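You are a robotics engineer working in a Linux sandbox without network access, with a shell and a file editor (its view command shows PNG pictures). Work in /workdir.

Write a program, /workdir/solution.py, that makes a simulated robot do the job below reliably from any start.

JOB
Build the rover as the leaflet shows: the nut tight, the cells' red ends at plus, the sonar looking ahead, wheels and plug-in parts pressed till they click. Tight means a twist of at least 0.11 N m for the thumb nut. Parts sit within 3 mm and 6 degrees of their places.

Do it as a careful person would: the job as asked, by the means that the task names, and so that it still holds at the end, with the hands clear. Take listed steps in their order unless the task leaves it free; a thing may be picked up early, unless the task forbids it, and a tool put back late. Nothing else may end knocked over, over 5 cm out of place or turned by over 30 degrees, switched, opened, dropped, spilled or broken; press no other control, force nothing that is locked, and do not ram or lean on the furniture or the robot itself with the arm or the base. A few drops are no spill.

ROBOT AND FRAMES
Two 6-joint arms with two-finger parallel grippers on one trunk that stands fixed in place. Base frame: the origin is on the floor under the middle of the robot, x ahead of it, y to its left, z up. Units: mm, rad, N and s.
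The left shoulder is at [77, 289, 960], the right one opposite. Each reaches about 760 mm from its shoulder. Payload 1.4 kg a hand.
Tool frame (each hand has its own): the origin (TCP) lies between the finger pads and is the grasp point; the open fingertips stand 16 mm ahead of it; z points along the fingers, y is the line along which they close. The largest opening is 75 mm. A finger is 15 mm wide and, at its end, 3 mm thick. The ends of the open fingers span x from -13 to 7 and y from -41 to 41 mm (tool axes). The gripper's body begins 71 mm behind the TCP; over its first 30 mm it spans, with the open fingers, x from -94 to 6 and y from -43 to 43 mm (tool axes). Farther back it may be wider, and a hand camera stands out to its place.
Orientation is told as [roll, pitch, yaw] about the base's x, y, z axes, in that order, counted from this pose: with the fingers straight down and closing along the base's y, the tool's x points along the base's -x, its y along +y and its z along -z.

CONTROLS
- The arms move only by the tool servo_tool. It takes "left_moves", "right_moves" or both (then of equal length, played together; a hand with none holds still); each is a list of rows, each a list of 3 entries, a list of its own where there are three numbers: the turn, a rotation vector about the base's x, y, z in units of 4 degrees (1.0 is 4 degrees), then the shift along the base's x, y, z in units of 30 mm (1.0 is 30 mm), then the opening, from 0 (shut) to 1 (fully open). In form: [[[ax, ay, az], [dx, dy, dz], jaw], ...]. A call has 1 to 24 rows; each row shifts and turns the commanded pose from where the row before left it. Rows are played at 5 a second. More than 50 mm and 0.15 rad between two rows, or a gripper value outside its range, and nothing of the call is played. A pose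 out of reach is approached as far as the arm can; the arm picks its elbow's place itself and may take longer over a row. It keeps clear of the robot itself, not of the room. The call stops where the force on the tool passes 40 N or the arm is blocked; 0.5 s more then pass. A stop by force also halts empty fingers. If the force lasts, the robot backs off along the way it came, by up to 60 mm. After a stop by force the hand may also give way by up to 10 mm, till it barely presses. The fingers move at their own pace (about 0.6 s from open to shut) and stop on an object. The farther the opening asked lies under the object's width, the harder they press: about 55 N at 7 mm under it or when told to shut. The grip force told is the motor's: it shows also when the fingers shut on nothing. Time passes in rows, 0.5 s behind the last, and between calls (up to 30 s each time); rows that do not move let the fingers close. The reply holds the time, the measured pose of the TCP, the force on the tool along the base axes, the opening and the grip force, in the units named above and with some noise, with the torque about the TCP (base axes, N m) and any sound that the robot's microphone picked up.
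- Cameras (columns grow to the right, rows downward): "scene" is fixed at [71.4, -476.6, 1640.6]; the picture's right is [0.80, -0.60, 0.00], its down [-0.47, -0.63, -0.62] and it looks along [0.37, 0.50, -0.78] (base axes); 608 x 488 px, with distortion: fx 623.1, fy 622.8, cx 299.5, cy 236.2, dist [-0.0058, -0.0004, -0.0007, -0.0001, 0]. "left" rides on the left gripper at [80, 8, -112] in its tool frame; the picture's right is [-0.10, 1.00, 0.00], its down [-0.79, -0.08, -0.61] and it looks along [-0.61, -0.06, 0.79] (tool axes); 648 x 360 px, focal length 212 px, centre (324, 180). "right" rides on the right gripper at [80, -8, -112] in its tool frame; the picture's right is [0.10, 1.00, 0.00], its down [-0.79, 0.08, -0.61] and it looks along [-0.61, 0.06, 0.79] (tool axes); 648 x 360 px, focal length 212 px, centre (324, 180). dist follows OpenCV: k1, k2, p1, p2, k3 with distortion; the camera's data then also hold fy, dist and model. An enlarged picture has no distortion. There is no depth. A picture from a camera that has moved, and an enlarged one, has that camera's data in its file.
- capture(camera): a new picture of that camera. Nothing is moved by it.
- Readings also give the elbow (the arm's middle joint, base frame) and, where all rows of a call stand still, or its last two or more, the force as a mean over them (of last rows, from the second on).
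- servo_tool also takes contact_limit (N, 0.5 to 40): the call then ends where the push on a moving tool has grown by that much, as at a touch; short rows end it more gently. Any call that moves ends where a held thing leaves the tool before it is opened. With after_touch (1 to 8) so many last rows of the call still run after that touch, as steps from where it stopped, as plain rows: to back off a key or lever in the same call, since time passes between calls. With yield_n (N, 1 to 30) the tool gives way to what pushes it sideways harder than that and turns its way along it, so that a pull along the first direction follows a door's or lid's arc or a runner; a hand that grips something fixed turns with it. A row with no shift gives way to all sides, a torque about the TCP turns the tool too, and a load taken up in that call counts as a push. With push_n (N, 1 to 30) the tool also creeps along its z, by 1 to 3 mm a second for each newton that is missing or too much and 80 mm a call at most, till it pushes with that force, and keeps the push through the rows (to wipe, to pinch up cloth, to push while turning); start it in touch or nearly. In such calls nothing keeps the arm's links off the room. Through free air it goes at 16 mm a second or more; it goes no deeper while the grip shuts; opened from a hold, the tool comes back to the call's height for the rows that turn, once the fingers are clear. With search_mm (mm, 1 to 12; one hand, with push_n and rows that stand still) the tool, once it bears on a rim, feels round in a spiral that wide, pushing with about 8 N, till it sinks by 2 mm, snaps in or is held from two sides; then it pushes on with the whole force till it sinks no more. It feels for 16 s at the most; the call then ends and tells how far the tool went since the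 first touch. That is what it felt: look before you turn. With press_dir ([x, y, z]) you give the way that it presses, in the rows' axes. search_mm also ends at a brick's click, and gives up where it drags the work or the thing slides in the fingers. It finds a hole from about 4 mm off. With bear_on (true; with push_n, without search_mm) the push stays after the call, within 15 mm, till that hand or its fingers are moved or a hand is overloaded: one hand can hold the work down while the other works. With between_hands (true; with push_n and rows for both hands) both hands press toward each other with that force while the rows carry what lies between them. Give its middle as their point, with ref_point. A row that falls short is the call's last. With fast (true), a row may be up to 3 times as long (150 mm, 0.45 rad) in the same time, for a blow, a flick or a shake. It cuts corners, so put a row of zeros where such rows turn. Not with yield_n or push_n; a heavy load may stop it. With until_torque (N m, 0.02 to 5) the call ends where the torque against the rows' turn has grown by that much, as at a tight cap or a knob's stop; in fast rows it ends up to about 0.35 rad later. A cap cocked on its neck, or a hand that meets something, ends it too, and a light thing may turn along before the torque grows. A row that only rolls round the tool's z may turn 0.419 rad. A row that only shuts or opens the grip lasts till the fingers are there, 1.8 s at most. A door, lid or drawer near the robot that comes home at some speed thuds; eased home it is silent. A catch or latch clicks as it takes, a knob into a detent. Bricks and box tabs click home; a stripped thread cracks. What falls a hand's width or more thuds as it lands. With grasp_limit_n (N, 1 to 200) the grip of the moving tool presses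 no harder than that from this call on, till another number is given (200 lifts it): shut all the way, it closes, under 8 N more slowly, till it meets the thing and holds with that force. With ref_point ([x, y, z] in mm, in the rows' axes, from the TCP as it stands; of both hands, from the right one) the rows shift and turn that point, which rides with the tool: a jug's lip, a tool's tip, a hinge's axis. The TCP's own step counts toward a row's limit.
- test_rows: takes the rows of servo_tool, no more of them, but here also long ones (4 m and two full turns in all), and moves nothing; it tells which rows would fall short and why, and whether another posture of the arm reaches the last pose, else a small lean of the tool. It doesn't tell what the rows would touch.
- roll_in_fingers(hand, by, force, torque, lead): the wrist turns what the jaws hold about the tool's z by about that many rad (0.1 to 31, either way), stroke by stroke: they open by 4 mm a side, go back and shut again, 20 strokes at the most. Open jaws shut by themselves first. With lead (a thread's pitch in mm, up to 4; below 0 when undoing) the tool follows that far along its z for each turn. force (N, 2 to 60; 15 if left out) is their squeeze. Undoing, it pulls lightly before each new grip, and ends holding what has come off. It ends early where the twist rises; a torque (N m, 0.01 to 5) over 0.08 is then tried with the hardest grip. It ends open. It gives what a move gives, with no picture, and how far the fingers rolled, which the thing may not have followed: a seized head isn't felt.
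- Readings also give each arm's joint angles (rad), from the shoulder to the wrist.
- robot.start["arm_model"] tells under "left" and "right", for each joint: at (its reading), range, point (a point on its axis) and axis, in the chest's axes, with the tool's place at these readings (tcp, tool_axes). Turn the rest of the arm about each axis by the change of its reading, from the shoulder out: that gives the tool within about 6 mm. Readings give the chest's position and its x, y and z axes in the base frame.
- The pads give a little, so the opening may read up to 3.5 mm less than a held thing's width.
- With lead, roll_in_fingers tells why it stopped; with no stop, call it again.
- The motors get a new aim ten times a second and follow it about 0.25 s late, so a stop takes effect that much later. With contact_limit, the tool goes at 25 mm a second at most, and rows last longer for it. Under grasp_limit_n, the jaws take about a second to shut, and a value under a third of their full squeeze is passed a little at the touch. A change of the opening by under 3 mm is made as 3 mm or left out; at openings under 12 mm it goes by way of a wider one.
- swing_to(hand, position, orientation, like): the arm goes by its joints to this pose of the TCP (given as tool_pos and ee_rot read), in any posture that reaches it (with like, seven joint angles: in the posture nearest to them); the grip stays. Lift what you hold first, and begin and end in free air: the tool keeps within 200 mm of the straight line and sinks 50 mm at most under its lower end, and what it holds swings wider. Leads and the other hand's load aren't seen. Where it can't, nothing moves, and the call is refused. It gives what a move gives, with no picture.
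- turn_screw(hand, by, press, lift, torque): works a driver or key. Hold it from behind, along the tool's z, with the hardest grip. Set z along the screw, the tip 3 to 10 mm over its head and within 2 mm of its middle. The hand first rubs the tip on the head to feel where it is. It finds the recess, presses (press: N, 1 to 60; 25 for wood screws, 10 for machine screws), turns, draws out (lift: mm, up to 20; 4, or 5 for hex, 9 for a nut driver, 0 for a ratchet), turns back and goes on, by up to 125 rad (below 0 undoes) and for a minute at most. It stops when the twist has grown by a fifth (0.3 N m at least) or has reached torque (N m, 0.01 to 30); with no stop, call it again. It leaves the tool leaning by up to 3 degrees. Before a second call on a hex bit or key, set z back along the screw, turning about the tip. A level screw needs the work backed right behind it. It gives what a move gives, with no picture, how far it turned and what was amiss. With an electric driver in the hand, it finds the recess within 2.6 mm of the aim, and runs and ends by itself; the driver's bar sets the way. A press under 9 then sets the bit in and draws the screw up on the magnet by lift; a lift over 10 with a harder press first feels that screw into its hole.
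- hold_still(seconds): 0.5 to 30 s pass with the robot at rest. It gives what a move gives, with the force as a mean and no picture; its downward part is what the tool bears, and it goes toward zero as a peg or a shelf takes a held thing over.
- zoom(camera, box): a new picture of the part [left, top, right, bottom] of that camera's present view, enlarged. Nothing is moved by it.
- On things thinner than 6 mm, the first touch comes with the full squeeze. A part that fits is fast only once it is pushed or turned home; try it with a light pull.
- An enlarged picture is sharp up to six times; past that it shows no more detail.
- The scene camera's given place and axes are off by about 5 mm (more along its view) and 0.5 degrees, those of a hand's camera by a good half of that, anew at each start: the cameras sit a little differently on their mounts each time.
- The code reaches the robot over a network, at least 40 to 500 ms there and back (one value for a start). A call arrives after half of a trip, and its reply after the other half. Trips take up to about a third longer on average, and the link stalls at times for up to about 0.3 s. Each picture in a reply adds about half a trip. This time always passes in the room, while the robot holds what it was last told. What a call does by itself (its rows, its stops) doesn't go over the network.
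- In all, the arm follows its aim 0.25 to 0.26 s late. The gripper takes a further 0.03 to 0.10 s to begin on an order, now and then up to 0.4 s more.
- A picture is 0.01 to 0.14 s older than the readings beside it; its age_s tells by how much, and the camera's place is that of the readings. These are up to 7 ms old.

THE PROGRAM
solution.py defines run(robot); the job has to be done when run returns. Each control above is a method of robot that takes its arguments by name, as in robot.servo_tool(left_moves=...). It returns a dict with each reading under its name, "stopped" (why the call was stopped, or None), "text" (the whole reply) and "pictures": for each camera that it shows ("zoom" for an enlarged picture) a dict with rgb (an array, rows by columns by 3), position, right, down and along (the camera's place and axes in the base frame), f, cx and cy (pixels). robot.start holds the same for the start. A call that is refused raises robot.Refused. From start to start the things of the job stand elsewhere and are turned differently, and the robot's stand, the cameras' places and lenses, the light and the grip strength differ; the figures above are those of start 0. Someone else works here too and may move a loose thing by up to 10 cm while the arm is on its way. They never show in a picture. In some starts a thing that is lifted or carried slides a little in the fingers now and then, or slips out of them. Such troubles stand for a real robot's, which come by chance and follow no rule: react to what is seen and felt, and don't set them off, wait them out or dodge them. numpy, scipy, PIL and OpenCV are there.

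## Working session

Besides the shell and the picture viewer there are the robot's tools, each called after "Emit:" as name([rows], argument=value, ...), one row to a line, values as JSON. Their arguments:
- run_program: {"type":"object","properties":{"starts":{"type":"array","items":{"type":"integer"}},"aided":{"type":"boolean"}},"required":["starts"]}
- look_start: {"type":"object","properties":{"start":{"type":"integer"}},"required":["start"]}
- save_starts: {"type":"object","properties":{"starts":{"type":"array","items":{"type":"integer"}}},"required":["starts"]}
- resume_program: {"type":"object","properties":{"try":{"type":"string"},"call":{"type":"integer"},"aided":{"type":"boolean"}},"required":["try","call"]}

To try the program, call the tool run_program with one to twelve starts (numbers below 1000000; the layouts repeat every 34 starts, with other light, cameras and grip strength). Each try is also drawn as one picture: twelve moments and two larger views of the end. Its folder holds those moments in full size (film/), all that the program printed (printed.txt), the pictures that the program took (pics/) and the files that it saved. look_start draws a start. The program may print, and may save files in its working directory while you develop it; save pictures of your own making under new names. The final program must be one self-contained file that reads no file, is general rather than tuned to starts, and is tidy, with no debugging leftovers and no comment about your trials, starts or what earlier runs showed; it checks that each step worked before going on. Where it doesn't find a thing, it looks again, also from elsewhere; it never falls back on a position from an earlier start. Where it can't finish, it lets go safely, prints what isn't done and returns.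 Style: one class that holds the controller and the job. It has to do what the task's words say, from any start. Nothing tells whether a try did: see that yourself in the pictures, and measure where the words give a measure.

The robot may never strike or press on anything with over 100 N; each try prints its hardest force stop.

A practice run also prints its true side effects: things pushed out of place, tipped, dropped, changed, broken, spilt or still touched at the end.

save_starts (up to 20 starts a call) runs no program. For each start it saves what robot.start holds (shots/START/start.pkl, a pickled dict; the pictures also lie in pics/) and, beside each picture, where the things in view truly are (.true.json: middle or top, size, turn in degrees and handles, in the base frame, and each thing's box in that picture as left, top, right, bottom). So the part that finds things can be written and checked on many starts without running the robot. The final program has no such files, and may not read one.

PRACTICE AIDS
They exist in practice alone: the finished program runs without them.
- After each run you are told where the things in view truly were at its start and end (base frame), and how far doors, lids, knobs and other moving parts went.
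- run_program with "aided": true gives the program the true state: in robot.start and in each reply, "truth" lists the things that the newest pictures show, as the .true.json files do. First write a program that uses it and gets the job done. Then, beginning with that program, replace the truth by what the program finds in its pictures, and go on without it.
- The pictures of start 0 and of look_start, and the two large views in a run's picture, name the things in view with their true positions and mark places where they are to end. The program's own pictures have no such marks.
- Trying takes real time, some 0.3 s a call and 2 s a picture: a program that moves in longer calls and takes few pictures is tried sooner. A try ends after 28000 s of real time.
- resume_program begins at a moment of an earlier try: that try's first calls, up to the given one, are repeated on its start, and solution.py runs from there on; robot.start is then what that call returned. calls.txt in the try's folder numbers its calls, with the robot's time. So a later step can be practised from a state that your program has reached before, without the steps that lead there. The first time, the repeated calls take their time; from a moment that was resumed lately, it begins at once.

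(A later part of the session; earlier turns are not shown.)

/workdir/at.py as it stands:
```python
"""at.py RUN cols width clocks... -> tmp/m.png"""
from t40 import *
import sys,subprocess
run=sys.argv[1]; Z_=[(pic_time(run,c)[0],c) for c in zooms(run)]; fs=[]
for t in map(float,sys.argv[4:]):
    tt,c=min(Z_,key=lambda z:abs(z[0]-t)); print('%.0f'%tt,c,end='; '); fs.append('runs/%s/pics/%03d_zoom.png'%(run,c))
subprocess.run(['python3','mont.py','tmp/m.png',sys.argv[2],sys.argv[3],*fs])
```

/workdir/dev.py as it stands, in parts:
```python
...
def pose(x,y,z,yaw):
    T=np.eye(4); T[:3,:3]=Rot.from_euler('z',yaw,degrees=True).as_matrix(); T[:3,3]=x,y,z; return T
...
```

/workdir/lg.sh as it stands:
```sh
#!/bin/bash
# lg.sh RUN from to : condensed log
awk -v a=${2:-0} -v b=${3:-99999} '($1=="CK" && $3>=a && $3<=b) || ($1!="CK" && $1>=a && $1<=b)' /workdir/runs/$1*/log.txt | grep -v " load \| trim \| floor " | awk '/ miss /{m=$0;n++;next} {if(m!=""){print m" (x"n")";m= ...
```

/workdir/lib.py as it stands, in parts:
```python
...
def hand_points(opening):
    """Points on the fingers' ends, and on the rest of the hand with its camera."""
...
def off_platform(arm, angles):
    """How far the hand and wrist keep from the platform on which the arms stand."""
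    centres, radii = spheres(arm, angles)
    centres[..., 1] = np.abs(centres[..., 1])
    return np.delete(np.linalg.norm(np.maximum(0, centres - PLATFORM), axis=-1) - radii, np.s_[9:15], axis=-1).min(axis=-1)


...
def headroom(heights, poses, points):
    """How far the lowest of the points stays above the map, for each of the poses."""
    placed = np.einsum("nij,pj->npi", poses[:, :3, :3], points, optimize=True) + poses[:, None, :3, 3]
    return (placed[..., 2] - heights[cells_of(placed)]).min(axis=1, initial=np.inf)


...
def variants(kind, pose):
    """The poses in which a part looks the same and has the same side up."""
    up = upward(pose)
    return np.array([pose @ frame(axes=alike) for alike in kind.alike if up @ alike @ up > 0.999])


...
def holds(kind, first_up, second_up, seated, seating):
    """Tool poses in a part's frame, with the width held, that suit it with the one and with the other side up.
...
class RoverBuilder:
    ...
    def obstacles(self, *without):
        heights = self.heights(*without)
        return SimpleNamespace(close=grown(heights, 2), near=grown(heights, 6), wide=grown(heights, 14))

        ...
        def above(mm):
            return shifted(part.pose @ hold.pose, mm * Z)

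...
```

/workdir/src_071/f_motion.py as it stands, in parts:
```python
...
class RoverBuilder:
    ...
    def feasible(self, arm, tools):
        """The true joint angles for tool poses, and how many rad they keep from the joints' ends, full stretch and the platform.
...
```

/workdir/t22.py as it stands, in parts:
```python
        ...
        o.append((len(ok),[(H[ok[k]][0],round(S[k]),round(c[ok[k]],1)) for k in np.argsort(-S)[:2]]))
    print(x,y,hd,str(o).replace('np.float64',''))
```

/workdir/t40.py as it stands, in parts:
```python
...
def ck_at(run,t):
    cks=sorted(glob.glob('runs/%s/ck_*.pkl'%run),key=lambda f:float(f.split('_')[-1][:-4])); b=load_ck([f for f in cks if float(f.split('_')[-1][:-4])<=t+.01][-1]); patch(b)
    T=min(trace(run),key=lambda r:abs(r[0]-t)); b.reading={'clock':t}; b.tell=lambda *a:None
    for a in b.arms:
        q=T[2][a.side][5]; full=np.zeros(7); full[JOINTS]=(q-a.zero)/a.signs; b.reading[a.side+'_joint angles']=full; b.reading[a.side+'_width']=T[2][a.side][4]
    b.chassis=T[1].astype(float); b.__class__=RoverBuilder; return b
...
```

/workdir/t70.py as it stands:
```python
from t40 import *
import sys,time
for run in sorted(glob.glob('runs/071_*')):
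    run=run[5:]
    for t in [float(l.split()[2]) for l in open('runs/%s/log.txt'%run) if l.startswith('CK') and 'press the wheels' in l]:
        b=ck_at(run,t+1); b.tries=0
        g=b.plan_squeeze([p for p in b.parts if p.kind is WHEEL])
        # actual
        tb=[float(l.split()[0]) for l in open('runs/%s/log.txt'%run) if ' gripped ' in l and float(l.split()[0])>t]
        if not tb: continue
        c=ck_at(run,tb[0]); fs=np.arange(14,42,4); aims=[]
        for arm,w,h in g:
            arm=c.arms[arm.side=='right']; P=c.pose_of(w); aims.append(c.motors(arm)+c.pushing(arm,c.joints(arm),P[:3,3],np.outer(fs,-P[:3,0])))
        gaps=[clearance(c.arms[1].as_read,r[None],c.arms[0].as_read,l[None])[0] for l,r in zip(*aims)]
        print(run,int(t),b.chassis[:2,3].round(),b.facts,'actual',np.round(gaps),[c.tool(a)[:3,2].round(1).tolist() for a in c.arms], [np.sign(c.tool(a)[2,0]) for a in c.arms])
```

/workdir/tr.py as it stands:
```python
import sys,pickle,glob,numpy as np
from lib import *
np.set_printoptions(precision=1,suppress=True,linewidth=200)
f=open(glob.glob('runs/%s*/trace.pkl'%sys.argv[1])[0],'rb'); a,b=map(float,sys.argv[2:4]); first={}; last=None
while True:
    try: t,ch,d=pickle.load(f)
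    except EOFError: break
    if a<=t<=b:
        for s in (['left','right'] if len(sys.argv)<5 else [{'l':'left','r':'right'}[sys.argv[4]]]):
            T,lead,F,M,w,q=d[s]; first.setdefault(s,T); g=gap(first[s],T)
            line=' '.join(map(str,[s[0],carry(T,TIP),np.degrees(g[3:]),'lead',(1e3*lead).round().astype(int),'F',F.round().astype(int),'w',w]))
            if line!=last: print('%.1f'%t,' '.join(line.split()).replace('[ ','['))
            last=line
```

View /workdir/tmp/m.png

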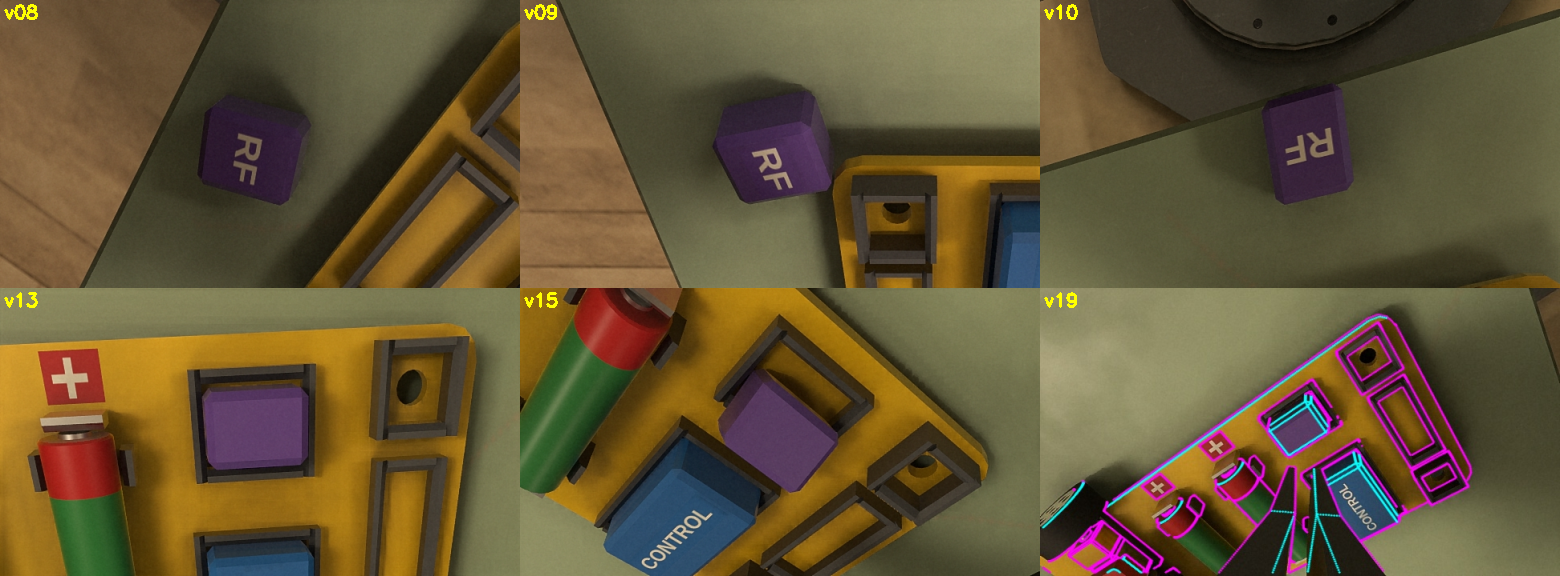

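```bash
cd /workdir && cat > t77.py <<'E'
from t40 import *
b=ck_at('072_start81',1412); b.tries=0
p=[p for p in b.parts if p.kind is RADIO][0]; print(p.pose.round(2),b.chassis[:3,3])
ob=b.obstacles(p)
for seating in (True,False):
  for arm in b.arms:
    H=holds(RADIO,Z,Z,False,seating); tools=np.array([v@h.pose for h in H for v in variants(RADIO,p.pose)]); W=[h.width for h in H for v in variants(RADIO,p.pose)]
    ang,room=b.feasible(arm,tools); above=tools.copy(); above[:,2,3]+=30; room=np.minimum(room,b.feasible(arm,above)[1]+.1)
    g=(room>.1)&(np.abs(ang[:,0])<1.3)&(tools[:,0,3]>180)
    e,r=hand_points(32)
    print(seating,arm.side,len(tools),'room',(room>.1).sum(),'j1',((room>.1)&(np.abs(ang[:,0])<1.3)).sum(),g.sum(),'ends',(headroom(ob.close,tools[g],e)>1).sum(),'rest',(headroom(ob.near,tools[g],r)>4).sum())
    print('  plat',np.sort(off_platform(arm,ang))[-5:].round(), 'j1',np.sort(np.abs(ang[room>.1,0]))[:5])
E
OMP_NUM_THREADS=1 python3 t77.py; grep -n "def feasible" -A14 src/f_motion.py; grep -n "def fingertips_on" -A22 src/*.py | cut -d- -f3-; grep -n "^PLATFORM" src/*.py
```

```text
[[ -0.38  -0.93  -0.01 214.88]
 [  0.93  -0.38  -0.   -76.84]
 [ -0.    -0.     1.   752.11]
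 [  0.     0.     0.     1.  ]] [368.86 -69.23 741.7 ]
True left 72 room 0 j1 0 0 ends 0 rest 0
  plat [21. 21. 21. 24. 24.] j1 []
True right 72 room 0 j1 0 0 ends 0 rest 0
  plat [21. 24. 24. 27. 27.] j1 []
False left 152 room 10 j1 10 10 ends 2 rest 0
  plat [53. 53. 53. 53. 53.] j1 [0.78 0.78 0.8  0.8  0.82]
False right 152 room 16 j1 16 16 ends 4 rest 0
  plat [53. 53. 53. 53. 53.] j1 [0.3  0.3  0.34 0.34 0.38]
116:    def feasible(self, arm, tools):
117-        """The true joint angles for tool poses, and how many rad they keep from the joints' ends, full stretch and the platform.
118-
119-        The pose as it truly is has to be within the arm's range as well as the pose as it is read.
120-        """
121-        angles = solve(arm, tools)[0]
122-        both = np.array([angles - self.learnt[arm.joint_slots][:6], solve(arm.as_read, tools)[0]])
123-        room = np.minimum(both - arm.limits[:, 0], arm.limits[:, 1] - both).min(axis=-1)
124-        room = np.minimum(room, both[..., 2] - 0.25).min(axis=0)
125-        near = (room > -0.1) & (tools[..., 0, 3] < PLATFORM[0] + 330)
126-        room[near] = np.minimum(room[near], (off_platform(arm.as_read, both[:, near]).min(axis=0) - 18) / 100)
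127-        return angles, room
128-
129-    # ------------------------------------------------------------ moving
130-
src/j_steps.py:16:    def fingertips_on(self, part, point, force):
        """The arm, and its tool's pose, that best presses on a point of a part with shut fingers."""
        options = [(arm, *self.bracing(arm, [point], self.obstacles(), force)) for arm in self.arms]
        options = [(costs[0], arm, tools[0]) for arm, tools, costs in options if len(tools)]
        if not options:
            raise Setback(f"there is no room to press on the {part.kind.name}")
        _, arm, tool = min(options, key=lambda option: option[0])
        arm.opening = 5.0
        return arm, tool

    def plan_strokes(self, nut):
        """The arm that turns the nut, its poses on the chassis through a stroke, and the other arm's pose."""
        obstacles, best = self.obstacles(nut), (np.inf, None)
        ring = np.array([nut.seat @ frame((0, 0, -2), turn(Z, -a) @ DOWN) @ frame(-TIP) for a in range(0, 720, 10)])
        for arm in self.arms:
            other, costs = self.partner(arm), self.costs(arm, self.chassis @ ring, 36, obstacles)
            braces, brace_costs = self.bracing(other, carry(self.chassis, [(-20, MIDDLE, DECK), (0, FRONT, DECK + 6)]), obstacles, 18)
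            angles = solve(arm, self.chassis @ ring)[0]
            rooms = np.array([clearance(other, solve(other, braces)[0], arm, at[None]) for at in angles[:36]] * 2)
            for first, count in itertools.product(range(36), (7, 10, 13, 16)):
                stroke = np.s_[first:first + count]
                room = rooms[stroke].min(axis=0)
                total = costs[stroke].max() + brace_costs + np.where(room > 25, np.maximum(0, 70 - room) / 15, np.inf) + 24 / count
src/e_arm.py:6:PLATFORM = np.array([150.0, 400.0, 893.0])
```

```bash
cd /workdir && python3 tr.py 072_start70 1852 1866 l; python3 at.py 072_start70 3 520 1852.4 1857.6 1870; grep -n "def settle" -A16 src/f_motion.py; grep -n "def glide" -A8 src/f_motion.py; grep -n "def straight" -A12 src/f_motion.py; grep -n "def follow" -A22 src/f_motion.py
```

```text
1852.4 l [379.5 364.1 779. ] [0. -0. -0.] lead [-9 12 4 -16 14 -11] F [0 0 1] w 24.0
1853.8 l [379.7 363.1 779.1] [0. -0. -0.1] lead [-5 12 4 -16 12 -9] F [0 1 2] w 24.0
1857.6 l [362.8 339.1 774.2] [5.8 -1.9 -31. ] lead [-2 12 10 -23 -2 5] F [0 0 1] w 27.0
1859.3 l [361.8 338.8 760.9] [6.1 -2. -31. ] lead [-4 19 6 -28 8 9] F [0 0 1] w 27.0
1861.2 l [364.6 339.3 759.4] [6.3 -2.7 -31.1] lead [-6 5 5 -5 -8 7] F [1 0 1] w 27.0
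1862.4 l [361.1 338.2 748.7] [5.8 -2. -31. ] lead [-4 37 -14 -47 10 -4] F [-6 0 10] w 27.0
1863.8 l [362.9 338.6 809.2] [6.4 -3.1 -30.9] lead [-4 476 24 -499 10 -4] F [0 -1 -1] w 27.0
1864.5 l [358.7 337.8 805.9] [5.9 -2. -31. ] lead [0 1 -2 -17 -1 1] F [1 0 1] w 27.0
1852 1209; 1858 1212; 1876 1226; 282:    def settle(self, arm, goal, mm=1.5, along=2.0):
283-        """Come down to a tool pose by the arm's own readings."""
284-        if apart(self.tool(arm), goal)[0] > 10:
285-            self.glide(arm, shifted(goal, 2 * Z), 10)
286-        self.trim(arm, lambda: gap(goal @ frame(TIP), self.tool(arm) @ frame(TIP)), TIP, [Z], mm, along, 5)
287-
288-    def arc(self, arm, joint, point, toward):
289-        """The way that a point goes when one joint alone moves it, which is the steadiest move of the arm."""
290-        way = unit(jacobian(arm, self.joints(arm), point)[:3, joint])
291-        return way * np.sign(way @ toward)
292-
293-    def sweep(self, arm, joint, mm, toward):
294-        """Move the tool so many mm by one joint alone."""
295-        angles = self.joints(arm)
296-        motion = jacobian(arm, angles, self.tool(arm)[:3, 3])[:3, joint]
297-        step = mm / np.linalg.norm(motion) * np.sign(motion @ toward)
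298-        self.follow(arm, angles + np.linspace(0, step, 4)[1:, None] * np.eye(6)[joint])
238:    def glide(self, arm, goal, step=12, still=2):
239-        self.follow(arm, self.straight(arm, goal, step), still)
240-
241-    def best_step(self, arm, point, miss, weights, choices):
242-        """The joint step against a miss at a point. The joints move in jerks, so only those that help are used."""
243-        effects = choices[:, None] * (weights @ jacobian(arm, self.joints(arm), point))
244-        normal = effects.transpose(0, 2, 1) @ effects + 80 * np.eye(6)
245-        steps = -np.linalg.solve(normal, (weights @ miss @ effects)[..., None])[..., 0]
246-        left = np.sum((weights @ miss + np.einsum("nij,nj->ni", effects, steps)) ** 2, axis=1)
228:    def straight(self, arm, goal, step):
229-        """True joint angles along the straight way to a tool pose, at most step mm apart."""
230-        start = self.tool(arm)
231-        way = gap(start, goal)
232-        n = int(max(np.linalg.norm(way[:3]) / step, np.linalg.norm(way[3:]) / 0.1)) + 1
233-        return solve(arm, np.array([nudged(start, way * (k + 1) / n) for k in range(n)]))[0]
234-
235-    def follow(self, arm, path, still=2):
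236-        self.send([(arm, self.commands(arm, path))], still)
237-
238-    def glide(self, arm, goal, step=12, still=2):
239-        self.follow(arm, self.straight(arm, goal, step), still)
240-
235:    def follow(self, arm, path, still=2):
236-        self.send([(arm, self.commands(arm, path))], still)
237-
238-    def glide(self, arm, goal, step=12, still=2):
239-        self.follow(arm, self.straight(arm, goal, step), still)
240-
241-    def best_step(self, arm, point, miss, weights, choices):
242-        """The joint step against a miss at a point. The joints move in jerks, so only those that help are used."""
243-        effects = choices[:, None] * (weights @ jacobian(arm, self.joints(arm), point))
244-        normal = effects.transpose(0, 2, 1) @ effects + 80 * np.eye(6)
245-        steps = -np.linalg.solve(normal, (weights @ miss @ effects)[..., None])[..., 0]
246-        left = np.sum((weights @ miss + np.einsum("nij,nj->ni", effects, steps)) ** 2, axis=1)
247-        return steps[np.argmin(left + np.sum((effects * JERKS) ** 2, axis=(1, 2)) + 80 * np.sum(steps ** 2, axis=1))]
248-
249-    def trim(self, arm, measure, point, ways, mm, along, tries=9, wrist_only=False):
250-        """Correct a miss at a point of the tool till it is within so many mm beside some ways, and along them.
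251-
252-        The wrist's joints always take a run-up from the same side, so that their friction is the same each time.
253-        """
254-        weights, marks, boost = (6 if wrist_only else 32) * np.eye(6), np.full(6, np.nan), np.zeros(6)
255-        choices = JOINT_CHOICES[:7] if wrist_only else JOINT_CHOICES
256-        free = np.linalg.pinv(ways) @ ways
257-        weights[:3, :3] = np.eye(3) - (1 - min(0.6, mm / along)) * free
```

View /workdir/tmp/m.png

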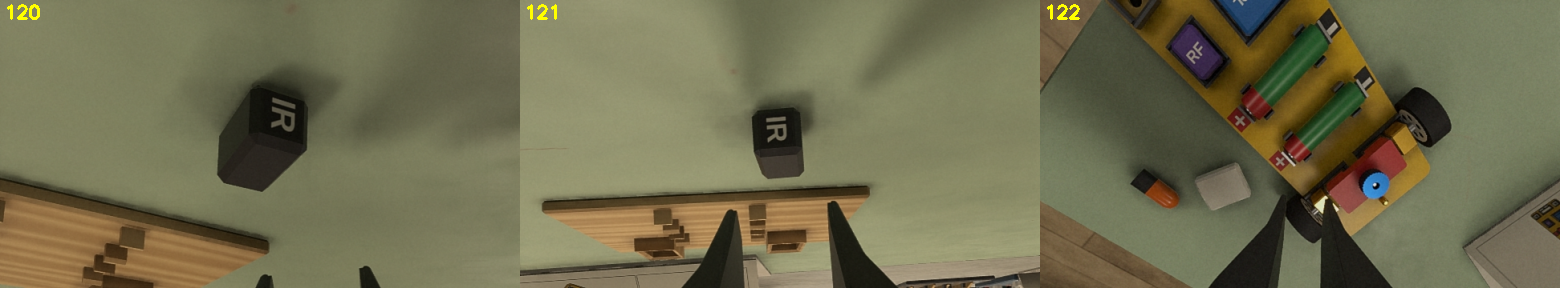

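```bash
cd /workdir && grep -h "^CK\| setback \|heard\|halted\|station\|slide \|clue.* 0.[6-9]" runs/072_start77/log.txt | cut -c1-120 | sed -n '1,4p;22,75p'; grep -h -B8 "did not get" runs/072_start77/log.txt | cut -c1-120; grep -h " grip " runs/07[12]*/log.txt | awk '{printf "%.1f\n",$4-$3}' | sort -n | uniq -c | tr '\n' ';'; sed -n 257,281p src/f_motion.py; grep -n "did not get" -B22 src/f_motion.py | cut -d- -f2- | tail -30
```

```text
CK 0 0 find the parts
  67.8 halted the arm did not get where it was sent [array([ 0.2, -0.2,  1.5])]
  70.8 setback the arm did not get where it was sent
CK 41 71 find the parts
CK 132 214 bring the chassis within reach
 213.8 station [ 387.   -112.56] -89.85161608839383 ['sonar']
CK 156 263 mount the gear motor
CK 185 321 mount the gear motor
CK 217 379 mount the motor clamp
 385.9 setback the motor clamp is not where it was
CK 225 395 find the motor clamp
 407.4 clue motor clamp 0.96 [261.  97. 749.] [-0. -0.  1.]
CK 232 407 mount the motor clamp
CK 282 504 mount the thumb nut
CK 310 556 tighten the thumb nut
CK 499 1037 mount the wheel
CK 584 1194 mount the wheel
CK 644 1306 press the wheels home
1376.3 heard snap
1402.0 setback a wheel is not pressed home
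CK 689 1415 press the wheels home
1502.9 setback a wheel is not pressed home
CK 732 1516 bring the chassis within reach
1515.6 station [ 370. -110.] 79.99999999999926 ['tail lamp', 'radio']
CK 790 1634 press the wheels home
1718.9 heard snap
CK 839 1750 mount the cell
1788.0 halted stopped in row 15 (right hand): the held thing left the tool; the commanded pose is now the measured one [
1790.9 setback stopped in row 15 (right hand): the held thing left the tool; the commanded pose is now the measured one
1793.3 setback the cell slipped out of the fingers
CK 863 1800 find the cell
1806.3 clue cell 0.79 [409. 135. 755.] [0. 0. 1.]
CK 868 1806 bring the chassis within reach
1806.3 station [ 360. -110.] 59.99999999999989 []
CK 881 1834 mount the cell
1846.3 setback the cell is not where it was
CK 893 1863 find the cell
1869.1 clue cell 0.86 [359. -13. 750.] [-0.01  0.    1.  ]
CK 898 1869 mount the cell
1887.4 slide cell right [358.  -8. 758.] [-18.  68.   0.] [ 0.  0. -1.]
1903.7 setback the cell is not where it was slid
CK 913 1913 find the cell
1929.1 clue cell 0.73 [356.   6. 749.] [-0. -0.  1.]
CK 921 1929 bring the chassis within reach
1929.1 station [ 360. -110.] 59.999999999999986 []
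CK 937 1965 mount the cell
2033.8 heard snap
CK 974 2040 mount the cell
2155.0 heard snap
CK 1032 2161 mount the controller
2234.8 heard snap
CK 1070 2241 mount the radio
2268.2 halted stopped in row 6 (right hand): the held thing left the tool; the commanded pose is now the measured one [a
2271.2 setback stopped in row 6 (right hand): the held thing left the tool; the commanded pose is now the measured one
2273.5 setback the radio slipped out of the fingers
CK 1092 2280 find the radio
2285.7 clue radio 0.75 [ 346. -354.  751.] [1. 0. 0.]
CK 1097 2286 bring the chassis within reach
CK 0 0 find the parts
  67.8 halted the arm did not get where it was sent [array([ 0.2, -0.2,  1.5])]
  70.8 setback the arm did not get where it was sent
      3 -3.0;      6 -1.6;     23 -1.5;     23 -1.4;     13 -1.3;     34 -1.2;     67 -1.1;    169 -1.0;     85 -0.9;    120 -0.8;     32 -0.7;     22 -0.6;      9 -0.5;      5 -0.4;      5 -0.3;     18 -0.2;      5 -0.1;      3 0.0;        weights[:3, :3] = np.eye(3) - (1 - min(0.6, mm / along)) * free
        for leeway in np.linspace(1, 2, tries):
            miss = measure() / leeway
            if np.linalg.norm(miss[:3]) > 40:
                self.halted([arm], "the arm does not follow its commands")
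            if (np.linalg.norm([miss[:3] - free @ miss[:3], free @ miss[:3], miss[3:]], axis=1) < (mm, along, 0.035)).all():
                return True
            before, miss = self.joints(arm), miss * leeway
            step = self.best_step(arm, carry(self.tool(arm), point), miss, weights, choices)
            fine, wrist = np.abs(step).max() < 0.025, WRIST & (np.abs(step) > 0.0004)
            ends = self.commands(arm, [before + step + np.sign(step) * boost])
            rows = np.linspace(*ends, int(np.linalg.norm(miss[:3]) / 4) + 3)
            if fine:
                fresh = self.motors(arm) + step + FRICTION[1]
                marks = np.where(wrist, np.where(np.isnan(marks), fresh, marks + step), marks)
                run_up = np.c_[[1, 1, 0.3, 0.1, 0]] * (FRICTION[0] - FRICTION[1] - 0.004 - np.maximum(step, 0))
                rows = np.where(wrist, marks + run_up, ends[0] + np.c_[[0, 0, 0.4, 0.8, 1]] * (ends[1] - ends[0]))
                arm.trend = np.where(wrist, 1.0, arm.trend)
            else:
                marks[:] = np.nan
            self.send([(arm, rows)], 1)
            self.tell("trim", fine, step, self.joints(arm) - before)
            boost = (boost + 0.003) * (~WRIST & (step != 0) & ((self.joints(arm) - before) * step < 0.25 * step ** 2))
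        return False

            """The postures that lead straight up to where there is room to go sideways, with a pause at the top."""
            steps, reach = self.feasible(arm, np.array([shifted(links(arm, angles)[0], mm * Z) for mm in range(0, 101, 20)]))
            steps = (steps - steps[0] + angles)[np.logical_and.accumulate(np.r_[True, reach[1:] > 0])]
            top = int(np.argmax(np.minimum(room(steps), 20)))
            return steps[[*range(top + 1), *[top] * (top > 0)]]

        def drawn(angles, share):
            return angles + share * (FOLDED - angles) * (0, 1, 1, 1, share, 0)

        up, down = climb(start), climb(goal)[::-1]
        enough, best = min(20, room(np.array([up[-1], down[0]])).min() - 2), None
        for share in (0, 0.1, 0.2, 0.35, 0.5, 0.75, 1):
            path = self.joint_path(arm, [up[-1], *[drawn(up[-1], share), drawn(down[0], share)] * (share > 0), down[0]])
            rooms = room(np.vstack([path, (np.vstack([up[-1], path[:-1]]) + path) / 2]))
            mark = min(rooms.min() - enough, np.percentile(rooms, 40) - (20 if len(path) > 4 else enough))
            if best is None or mark > best[0]:
                best = mark, path
            if mark >= 0:
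                break
        self.swing(arm, self.command(arm))
        self.follow(arm, np.vstack([up[1:], best[1], down]), still)
        if still and np.abs(self.command(arm) - self.motors(arm)).max() > 0.1:
359:            self.halted([arm], "the arm did not get where it was sent")
```

```bash
cd /workdir && sed -i 's/071_/072_/' t70.py && OMP_NUM_THREADS=1 python3 t70.py | sed 's/np.int64//g; s/np.float64//g' | grep "77\|70" | cut -c1-250; grep -h -B9 -A3 "setback the wheel is beside" runs/072_start74/log.txt | grep -v " trim \| load " | cut -c1-130; python3 t62.py 072 | tail -14
```

```text
072_start70 1323 [ 411. -158.] ((32), [(35), (32)], array([ 11.,  -3., -17., -18., -22., -19.,  -5., -17.])) actual [ 10.  -3.  -8. -15. -17.  -6.  -7.] [[0.3, -0.7, -0.6], [-0.0, 0.5, -0.9]] [(-1.0), (1.0)]
072_start77 1306 [ 376. -111.] ((36), [(36), (36)], array([ 11.,  -2.,  -8., -27., -21., -13.,  -9.,  -7.])) actual [  2. -13. -24. -36. -34. -39. -43.] [[0.0, -0.7, -0.7], [-0.2, 0.6, -0.8]] [(-1.0), (1.0)]
072_start77 1415 [ 375. -113.] ((36), [(36), (36)], array([ 10.,  -3.,  -9., -28., -20., -13.,  -9.,  -8.])) actual [  3.  -9. -12. -16. -27. -44. -41.] [[0.3, -0.7, -0.7], [-0.0, 0.6, -0.8]] [(-1.0), (1.0)]
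072_start77 1634 [ 369. -111.] ((40), [(40), (41)], array([ 28.,  10.,  -1.,  -4.,  -6.,  -7., -10.,  -4.])) actual [ -3. -19. -42. -37. -29. -43. -51.] [[0.0, -0.7, -0.8], [0.1, 0.8, -0.6]] [(-1.0), (-1.0)]
072_start83 1070 [379.  85.] ((36), [(36), (37)], array([ 14.,  -1., -14., -14., -26., -24., -25., -40.])) actual [  9.  -0.  -9. -13. -16. -32. -42.] [[0.0, -0.6, -0.8], [0.1, 0.7, -0.7]] [(1.0), (-1.0)]
072_start85 974 [378.  70.] ((32), [(32), (32)], array([ 16.,   5.,  -2., -10., -18., -27., -21., -29.])) actual [ 10.   4.  -9.  -7. -15. -12. -23.] [[-0.3, -0.5, -0.8], [0.3, 0.7, -0.7]] [(1.0), (-1.0)]
1299.1 part line sensor 0.87 362 [-0.1  1.5 -0.   0.   0.1 -0.1] sw -0.04
CK 833 1318 press the wheels home
1322.0 inspect wheel 0.74 220 [13.6 -1.8  0.3  0.1  0.6 -8.3] loose [12.7 -3.5  4.4] sw -0.03 d 210
1326.0 inspect wheel 0.91 456 [14.2 -2.7  0.8  0.  -0.  -9. ] loose [13.4 -3.6 -0.7] sw 0.09 d 206
1329.3 inspect wheel 0.92 465 [14.2 -2.7  0.8  0.  -0.3 -8.8] loose [13.6 -3.4 -0.5] sw 0.03 d 180
1329.3 setback the wheel is beside its seat
1329.3 recover
CK 846 1336 mount the wheel
1335.8 plan wheel right [ 347. -275.] [6. 6.] 43.0
072_78 951.7 0 3 OK  rot [-1.  2. -2.] | (0.1 0.1 1.3) (6.7 0.5 0.8) (8.5 0.2 0.9) Fz 0.7
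072_78 1005.8 0 3 OK  rot [ 0. -1. -1.] | (1.3 0.4 -0.2) (1.4 0.3 -0.3) (8.6 -0.2 0.3) Fz -1.6
072_81 1066.4 0 1 OK  rot [-0.  1. -0.] | (1.1 -0.9 0.8) (4.8 -0.6 0.7) (10.3 -0.8 0.6) Fz 0.4
072_81 1160.9 0 1 OK  rot [ 0. -1. -2.] | (1.2 -0.6 0.7) (5.8 -0.2 0.4) (9.8 -0.3 0.4) Fz 0.5
072_83 968.9 0 3 OK  rot [-1.  2. -1.] | (-0.5 0.1 1.2) (5.9 0.4 0.6) (9.1 0.1 1.0) Fz 0.7
072_83 1064.4 0 1 OK  rot [-1. -0.  2.] | (0.6 -0.3 0.5) (3.9 -0.2 0.4) (9.2 -0.5 0.6) Fz 0.4
072_85 908.0 0 1 OK  rot [-1.  1. -1.] | (0.4 -0.1 1.1) (5.5 0.1 1.1) (9.1 -0.2 1.3) Fz 0.2
072_85 968.0 0 5 OK  rot [-1. -0. -2.] | (1.3 -0.1 -0.1) (2.4 -0.1 0.0) (9.5 -0.2 -0.0) Fz -0.3
072_99 1258.4 0 4 OK  rot [-1.  1. -1.] | (0.1 0.5 1.0) (3.5 0.8 0.7) (9.5 0.5 0.7) Fz 0.1
072_99 1330.6 0 6 NO  rot [ 1.  0. -2.] | (0.9 1.6 0.6) (1.0 1.7 0.6) (0.8 1.8 1.0) Fz 0.6
072_99 1356.4 1 6 NO  rot [ 6. 10. -3.] | (-0.3 2.4 1.7) Fz 2.1
072_99 1382.7 2 6 NO  rot [ 6. 11. -8.] | (-3.4 -3.6 1.6) (-0.1 2.4 3.5) Fz -0.2
072_99 1406.8 3 6 NO  rot [ 6. 10. -8.] | (0.1 2.1 1.8) Fz -0.5
072_99 1447.0 0 6 OK  rot [-1.  0.  0.] | (2.4 0.3 0.3) (8.4 0.2 0.3) Fz 0.0
```

```bash
cd /workdir && python3 tr.py 072_start77 55 72 | grep -v "lead \[[-0-9 ]\{0,20\}\] F \[0 0 0" | tail -14; grep -H " grip " runs/07[12]*/log.txt | awk '$4-$3<-2.5' | cut -c1-80; grep -v "^ *[0-9.]* *$" runs/072_start77/texts.txt | awk '$1>55 && $1<72' | cut -c1-200; ./lg.sh 072_start74 1150 1320 | grep -v " part " | cut -c1-110 | tail -32
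```

```text
63.9 l [236.9 480.3 951.2] [-0. 0. -0.] lead [5 -12 9 -10 8 -12] F [1 1 1] w 75.0
63.9 r [311.7 -216.9 994.6] [-1.4 -10.6 74.2] lead [5 -13 13 -16 11 -8] F [1 0 1] w 75.0
63.9 l [236.9 480.3 951.2] [-0. 0. -0.] lead [5 -12 9 -10 8 -12] F [1 1 1] w 75.0
63.9 r [311.7 -216.9 994.6] [-1.4 -10.6 74.2] lead [5 -13 13 -16 11 -8] F [1 0 1] w 75.0
65.9 l [237.3 483.5 953.2] [0. -0. 0.2] lead [5 -12 9 -8 8 -12] F [2 1 0] w 75.0
65.9 r [309.1 -218.8 985.6] [1.7 -7.1 75.1] lead [3 -13 11 -12 9 -7] F [1 0 1] w 75.0
67.8 l [237. 483.8 953.2] [0.1 -0. 0.3] lead [4 -12 9 -8 7 -12] F [2 1 1] w 75.0
67.8 r [246.4 -219.3 937.1] [-12.5 -15.6 65.8] lead [108 -128 152 -87 -132 127] F [0 0 2] w 75.0
69.6 l [236.8 483.6 952.9] [0. 0. 0.3] lead [4 -12 8 -8 7 -12] F [1 1 1] w 75.0
69.6 r [252.2 -216.2 994.9] [-12.5 -17.9 64.9] lead [112 -157 380 -248 -127 123] F [0 -1 -1] w 75.0
70.8 l [236.8 483.6 952.9] [0. 0. 0.3] lead [4 -12 8 -8 7 -12] F [1 1 1] w 75.0
70.8 r [249.6 -218.2 993.6] [-12.5 -17. 65. ] lead [2 0 1 -14 -3 2] F [0 -1 0] w 75.0
72.0 l [237.2 483.2 952.9] [-0.1 -0.1 0.3] lead [4 -12 8 -8 10 -12] F [1 -1 1] w 75.0
72.0 r [249.6 -218.1 993.3] [-12.5 -16.9 65. ] lead [0 -2 0 -14 0 0] F [0 -1 -1] w 75.0
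runs/072_start81/log.txt:1713.0 grip 18.0 15.0 [-0.1  0.   0.4  0.   0.5 -0. ]
runs/072_start81/log.txt:2000.0 grip 18.0 15.0 [1.1 0.  0.  0.  0.5 0. ]
runs/072_start81/log.txt:2043.6 grip 18.0 15.0 [-0.9  0.   0.5  0.   0.  -0. ]
67.8 right hand out of reach, approached as far as the arm can: row 5 (row 5: the arm would meet the robot's body; short by 21.0 mm and 0.105 rad)
1155.3 miss [0.9 -0.5 0.8 1.4 -0.2 -1. ] (x2)
1155.3 force [-1.6 3.5 -0.3] [371.19 -85.99]
1175.1 miss [1.2 0.3 0. 1.9 -2. -2.3] (x8)
1175.1 force [0.6 0.4 -0.5] [370.32 -95.6 ]
1197.8 miss [0.4 1.8 1.1 3.3 -2.3 -2.5] (x9)
1197.8 force [1.1 0.6 0.2] [369.11 -99.01]
1224.5 miss [0.5 -1.8 2.1 4.4 -2.4 3.2] (x11)
1224.5 force [-1.85 4.23 0.74] [367.07 -109.44]
1234.4 miss [-6.7 7.7 6.6 1.1 0.2 0.5] (x4)
1240.2 stood 0.92 [0. 0.9 0.5 -1.4 0.2 -1. ]
1252.0 miss [7.4 -0.6 0.3 0.4 0.8 -2.9] (x7)
1252.0 force [-2.06 3.17 0.52] [367.42 -109.36]
1257.7 inspect wheel 0.95 458 [-3.6 -0.2 -0.1 0. -1.8 -3.4] loose [-3.5 -0.2 -0.5] sw 0.08 d 183
CK 795 1258 bring the chassis within reach
1257.7 station [380. -110.] -90.00000000000246 ['line sensor']
1281.2 grip 14.0 13.1 [-1.4 0. 1.2 0. 0. -0. ]
CK 833 1318 press the wheels home
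```

```bash
cd /workdir && ls && wc -l src/*.py
```

```text
__pycache__
at.py
build.py
calib.py
chk.py
crop.py
dev.py
devbot.py
ed.py
final.py
harness.py
head.txt
kin.py
lg.sh
lib.py
make.py
mock.py
mon.sh
mont.py
pics
plot.py
pm.py
runs
shots
sol_full.py
solution.py
src
src_065
src_069
src_070
src_071
start0
t1.py
t10.py
t11.py
t12.py
t13.py
t14.out
t14.py
t15.py
t16.py
t17.py
t18.py
t19.py
t2.py
t20.py
t21.py
t22.py
t23.py
t24.py
t25.py
t26.py
t27.py
t28.py
t29.py
t3.py
t30.py
t31.py
t32.py
t33.py
t34.py
t35.py
t4.py
t40.py
t41.py
t42.py
t43.py
t44.py
t45.py
t46.py
t47.py
t48.py
t49.py
t5.py
t50.py
t51.py
t52.py
t53.py
t6.py
t60.py
t61.py
t62.py
t63.py
t64.py
t65.py
t66.py
t67.py
t68.py
t7.py
t70.py
t71.py
t72.py
t73.py
t74.py
t75.py
t76.py
t77.py
t8.py
t9.py
tmp
tr.py
x_wheel.py
    68 src/a_geom.py
    78 src/b_shapes.py
   143 src/c_models.py
   176 src/d_vision.py
    52 src/d_wtints.py
   232 src/e_arm.py
   398 src/f_motion.py
   194 src/g_see.py
   203 src/g_survey.py
   122 src/h_plan.py
   110 src/h_station.py
   352 src/i_handle.py
   237 src/j_steps.py
   159 src/k_job.py
  2524 total
```

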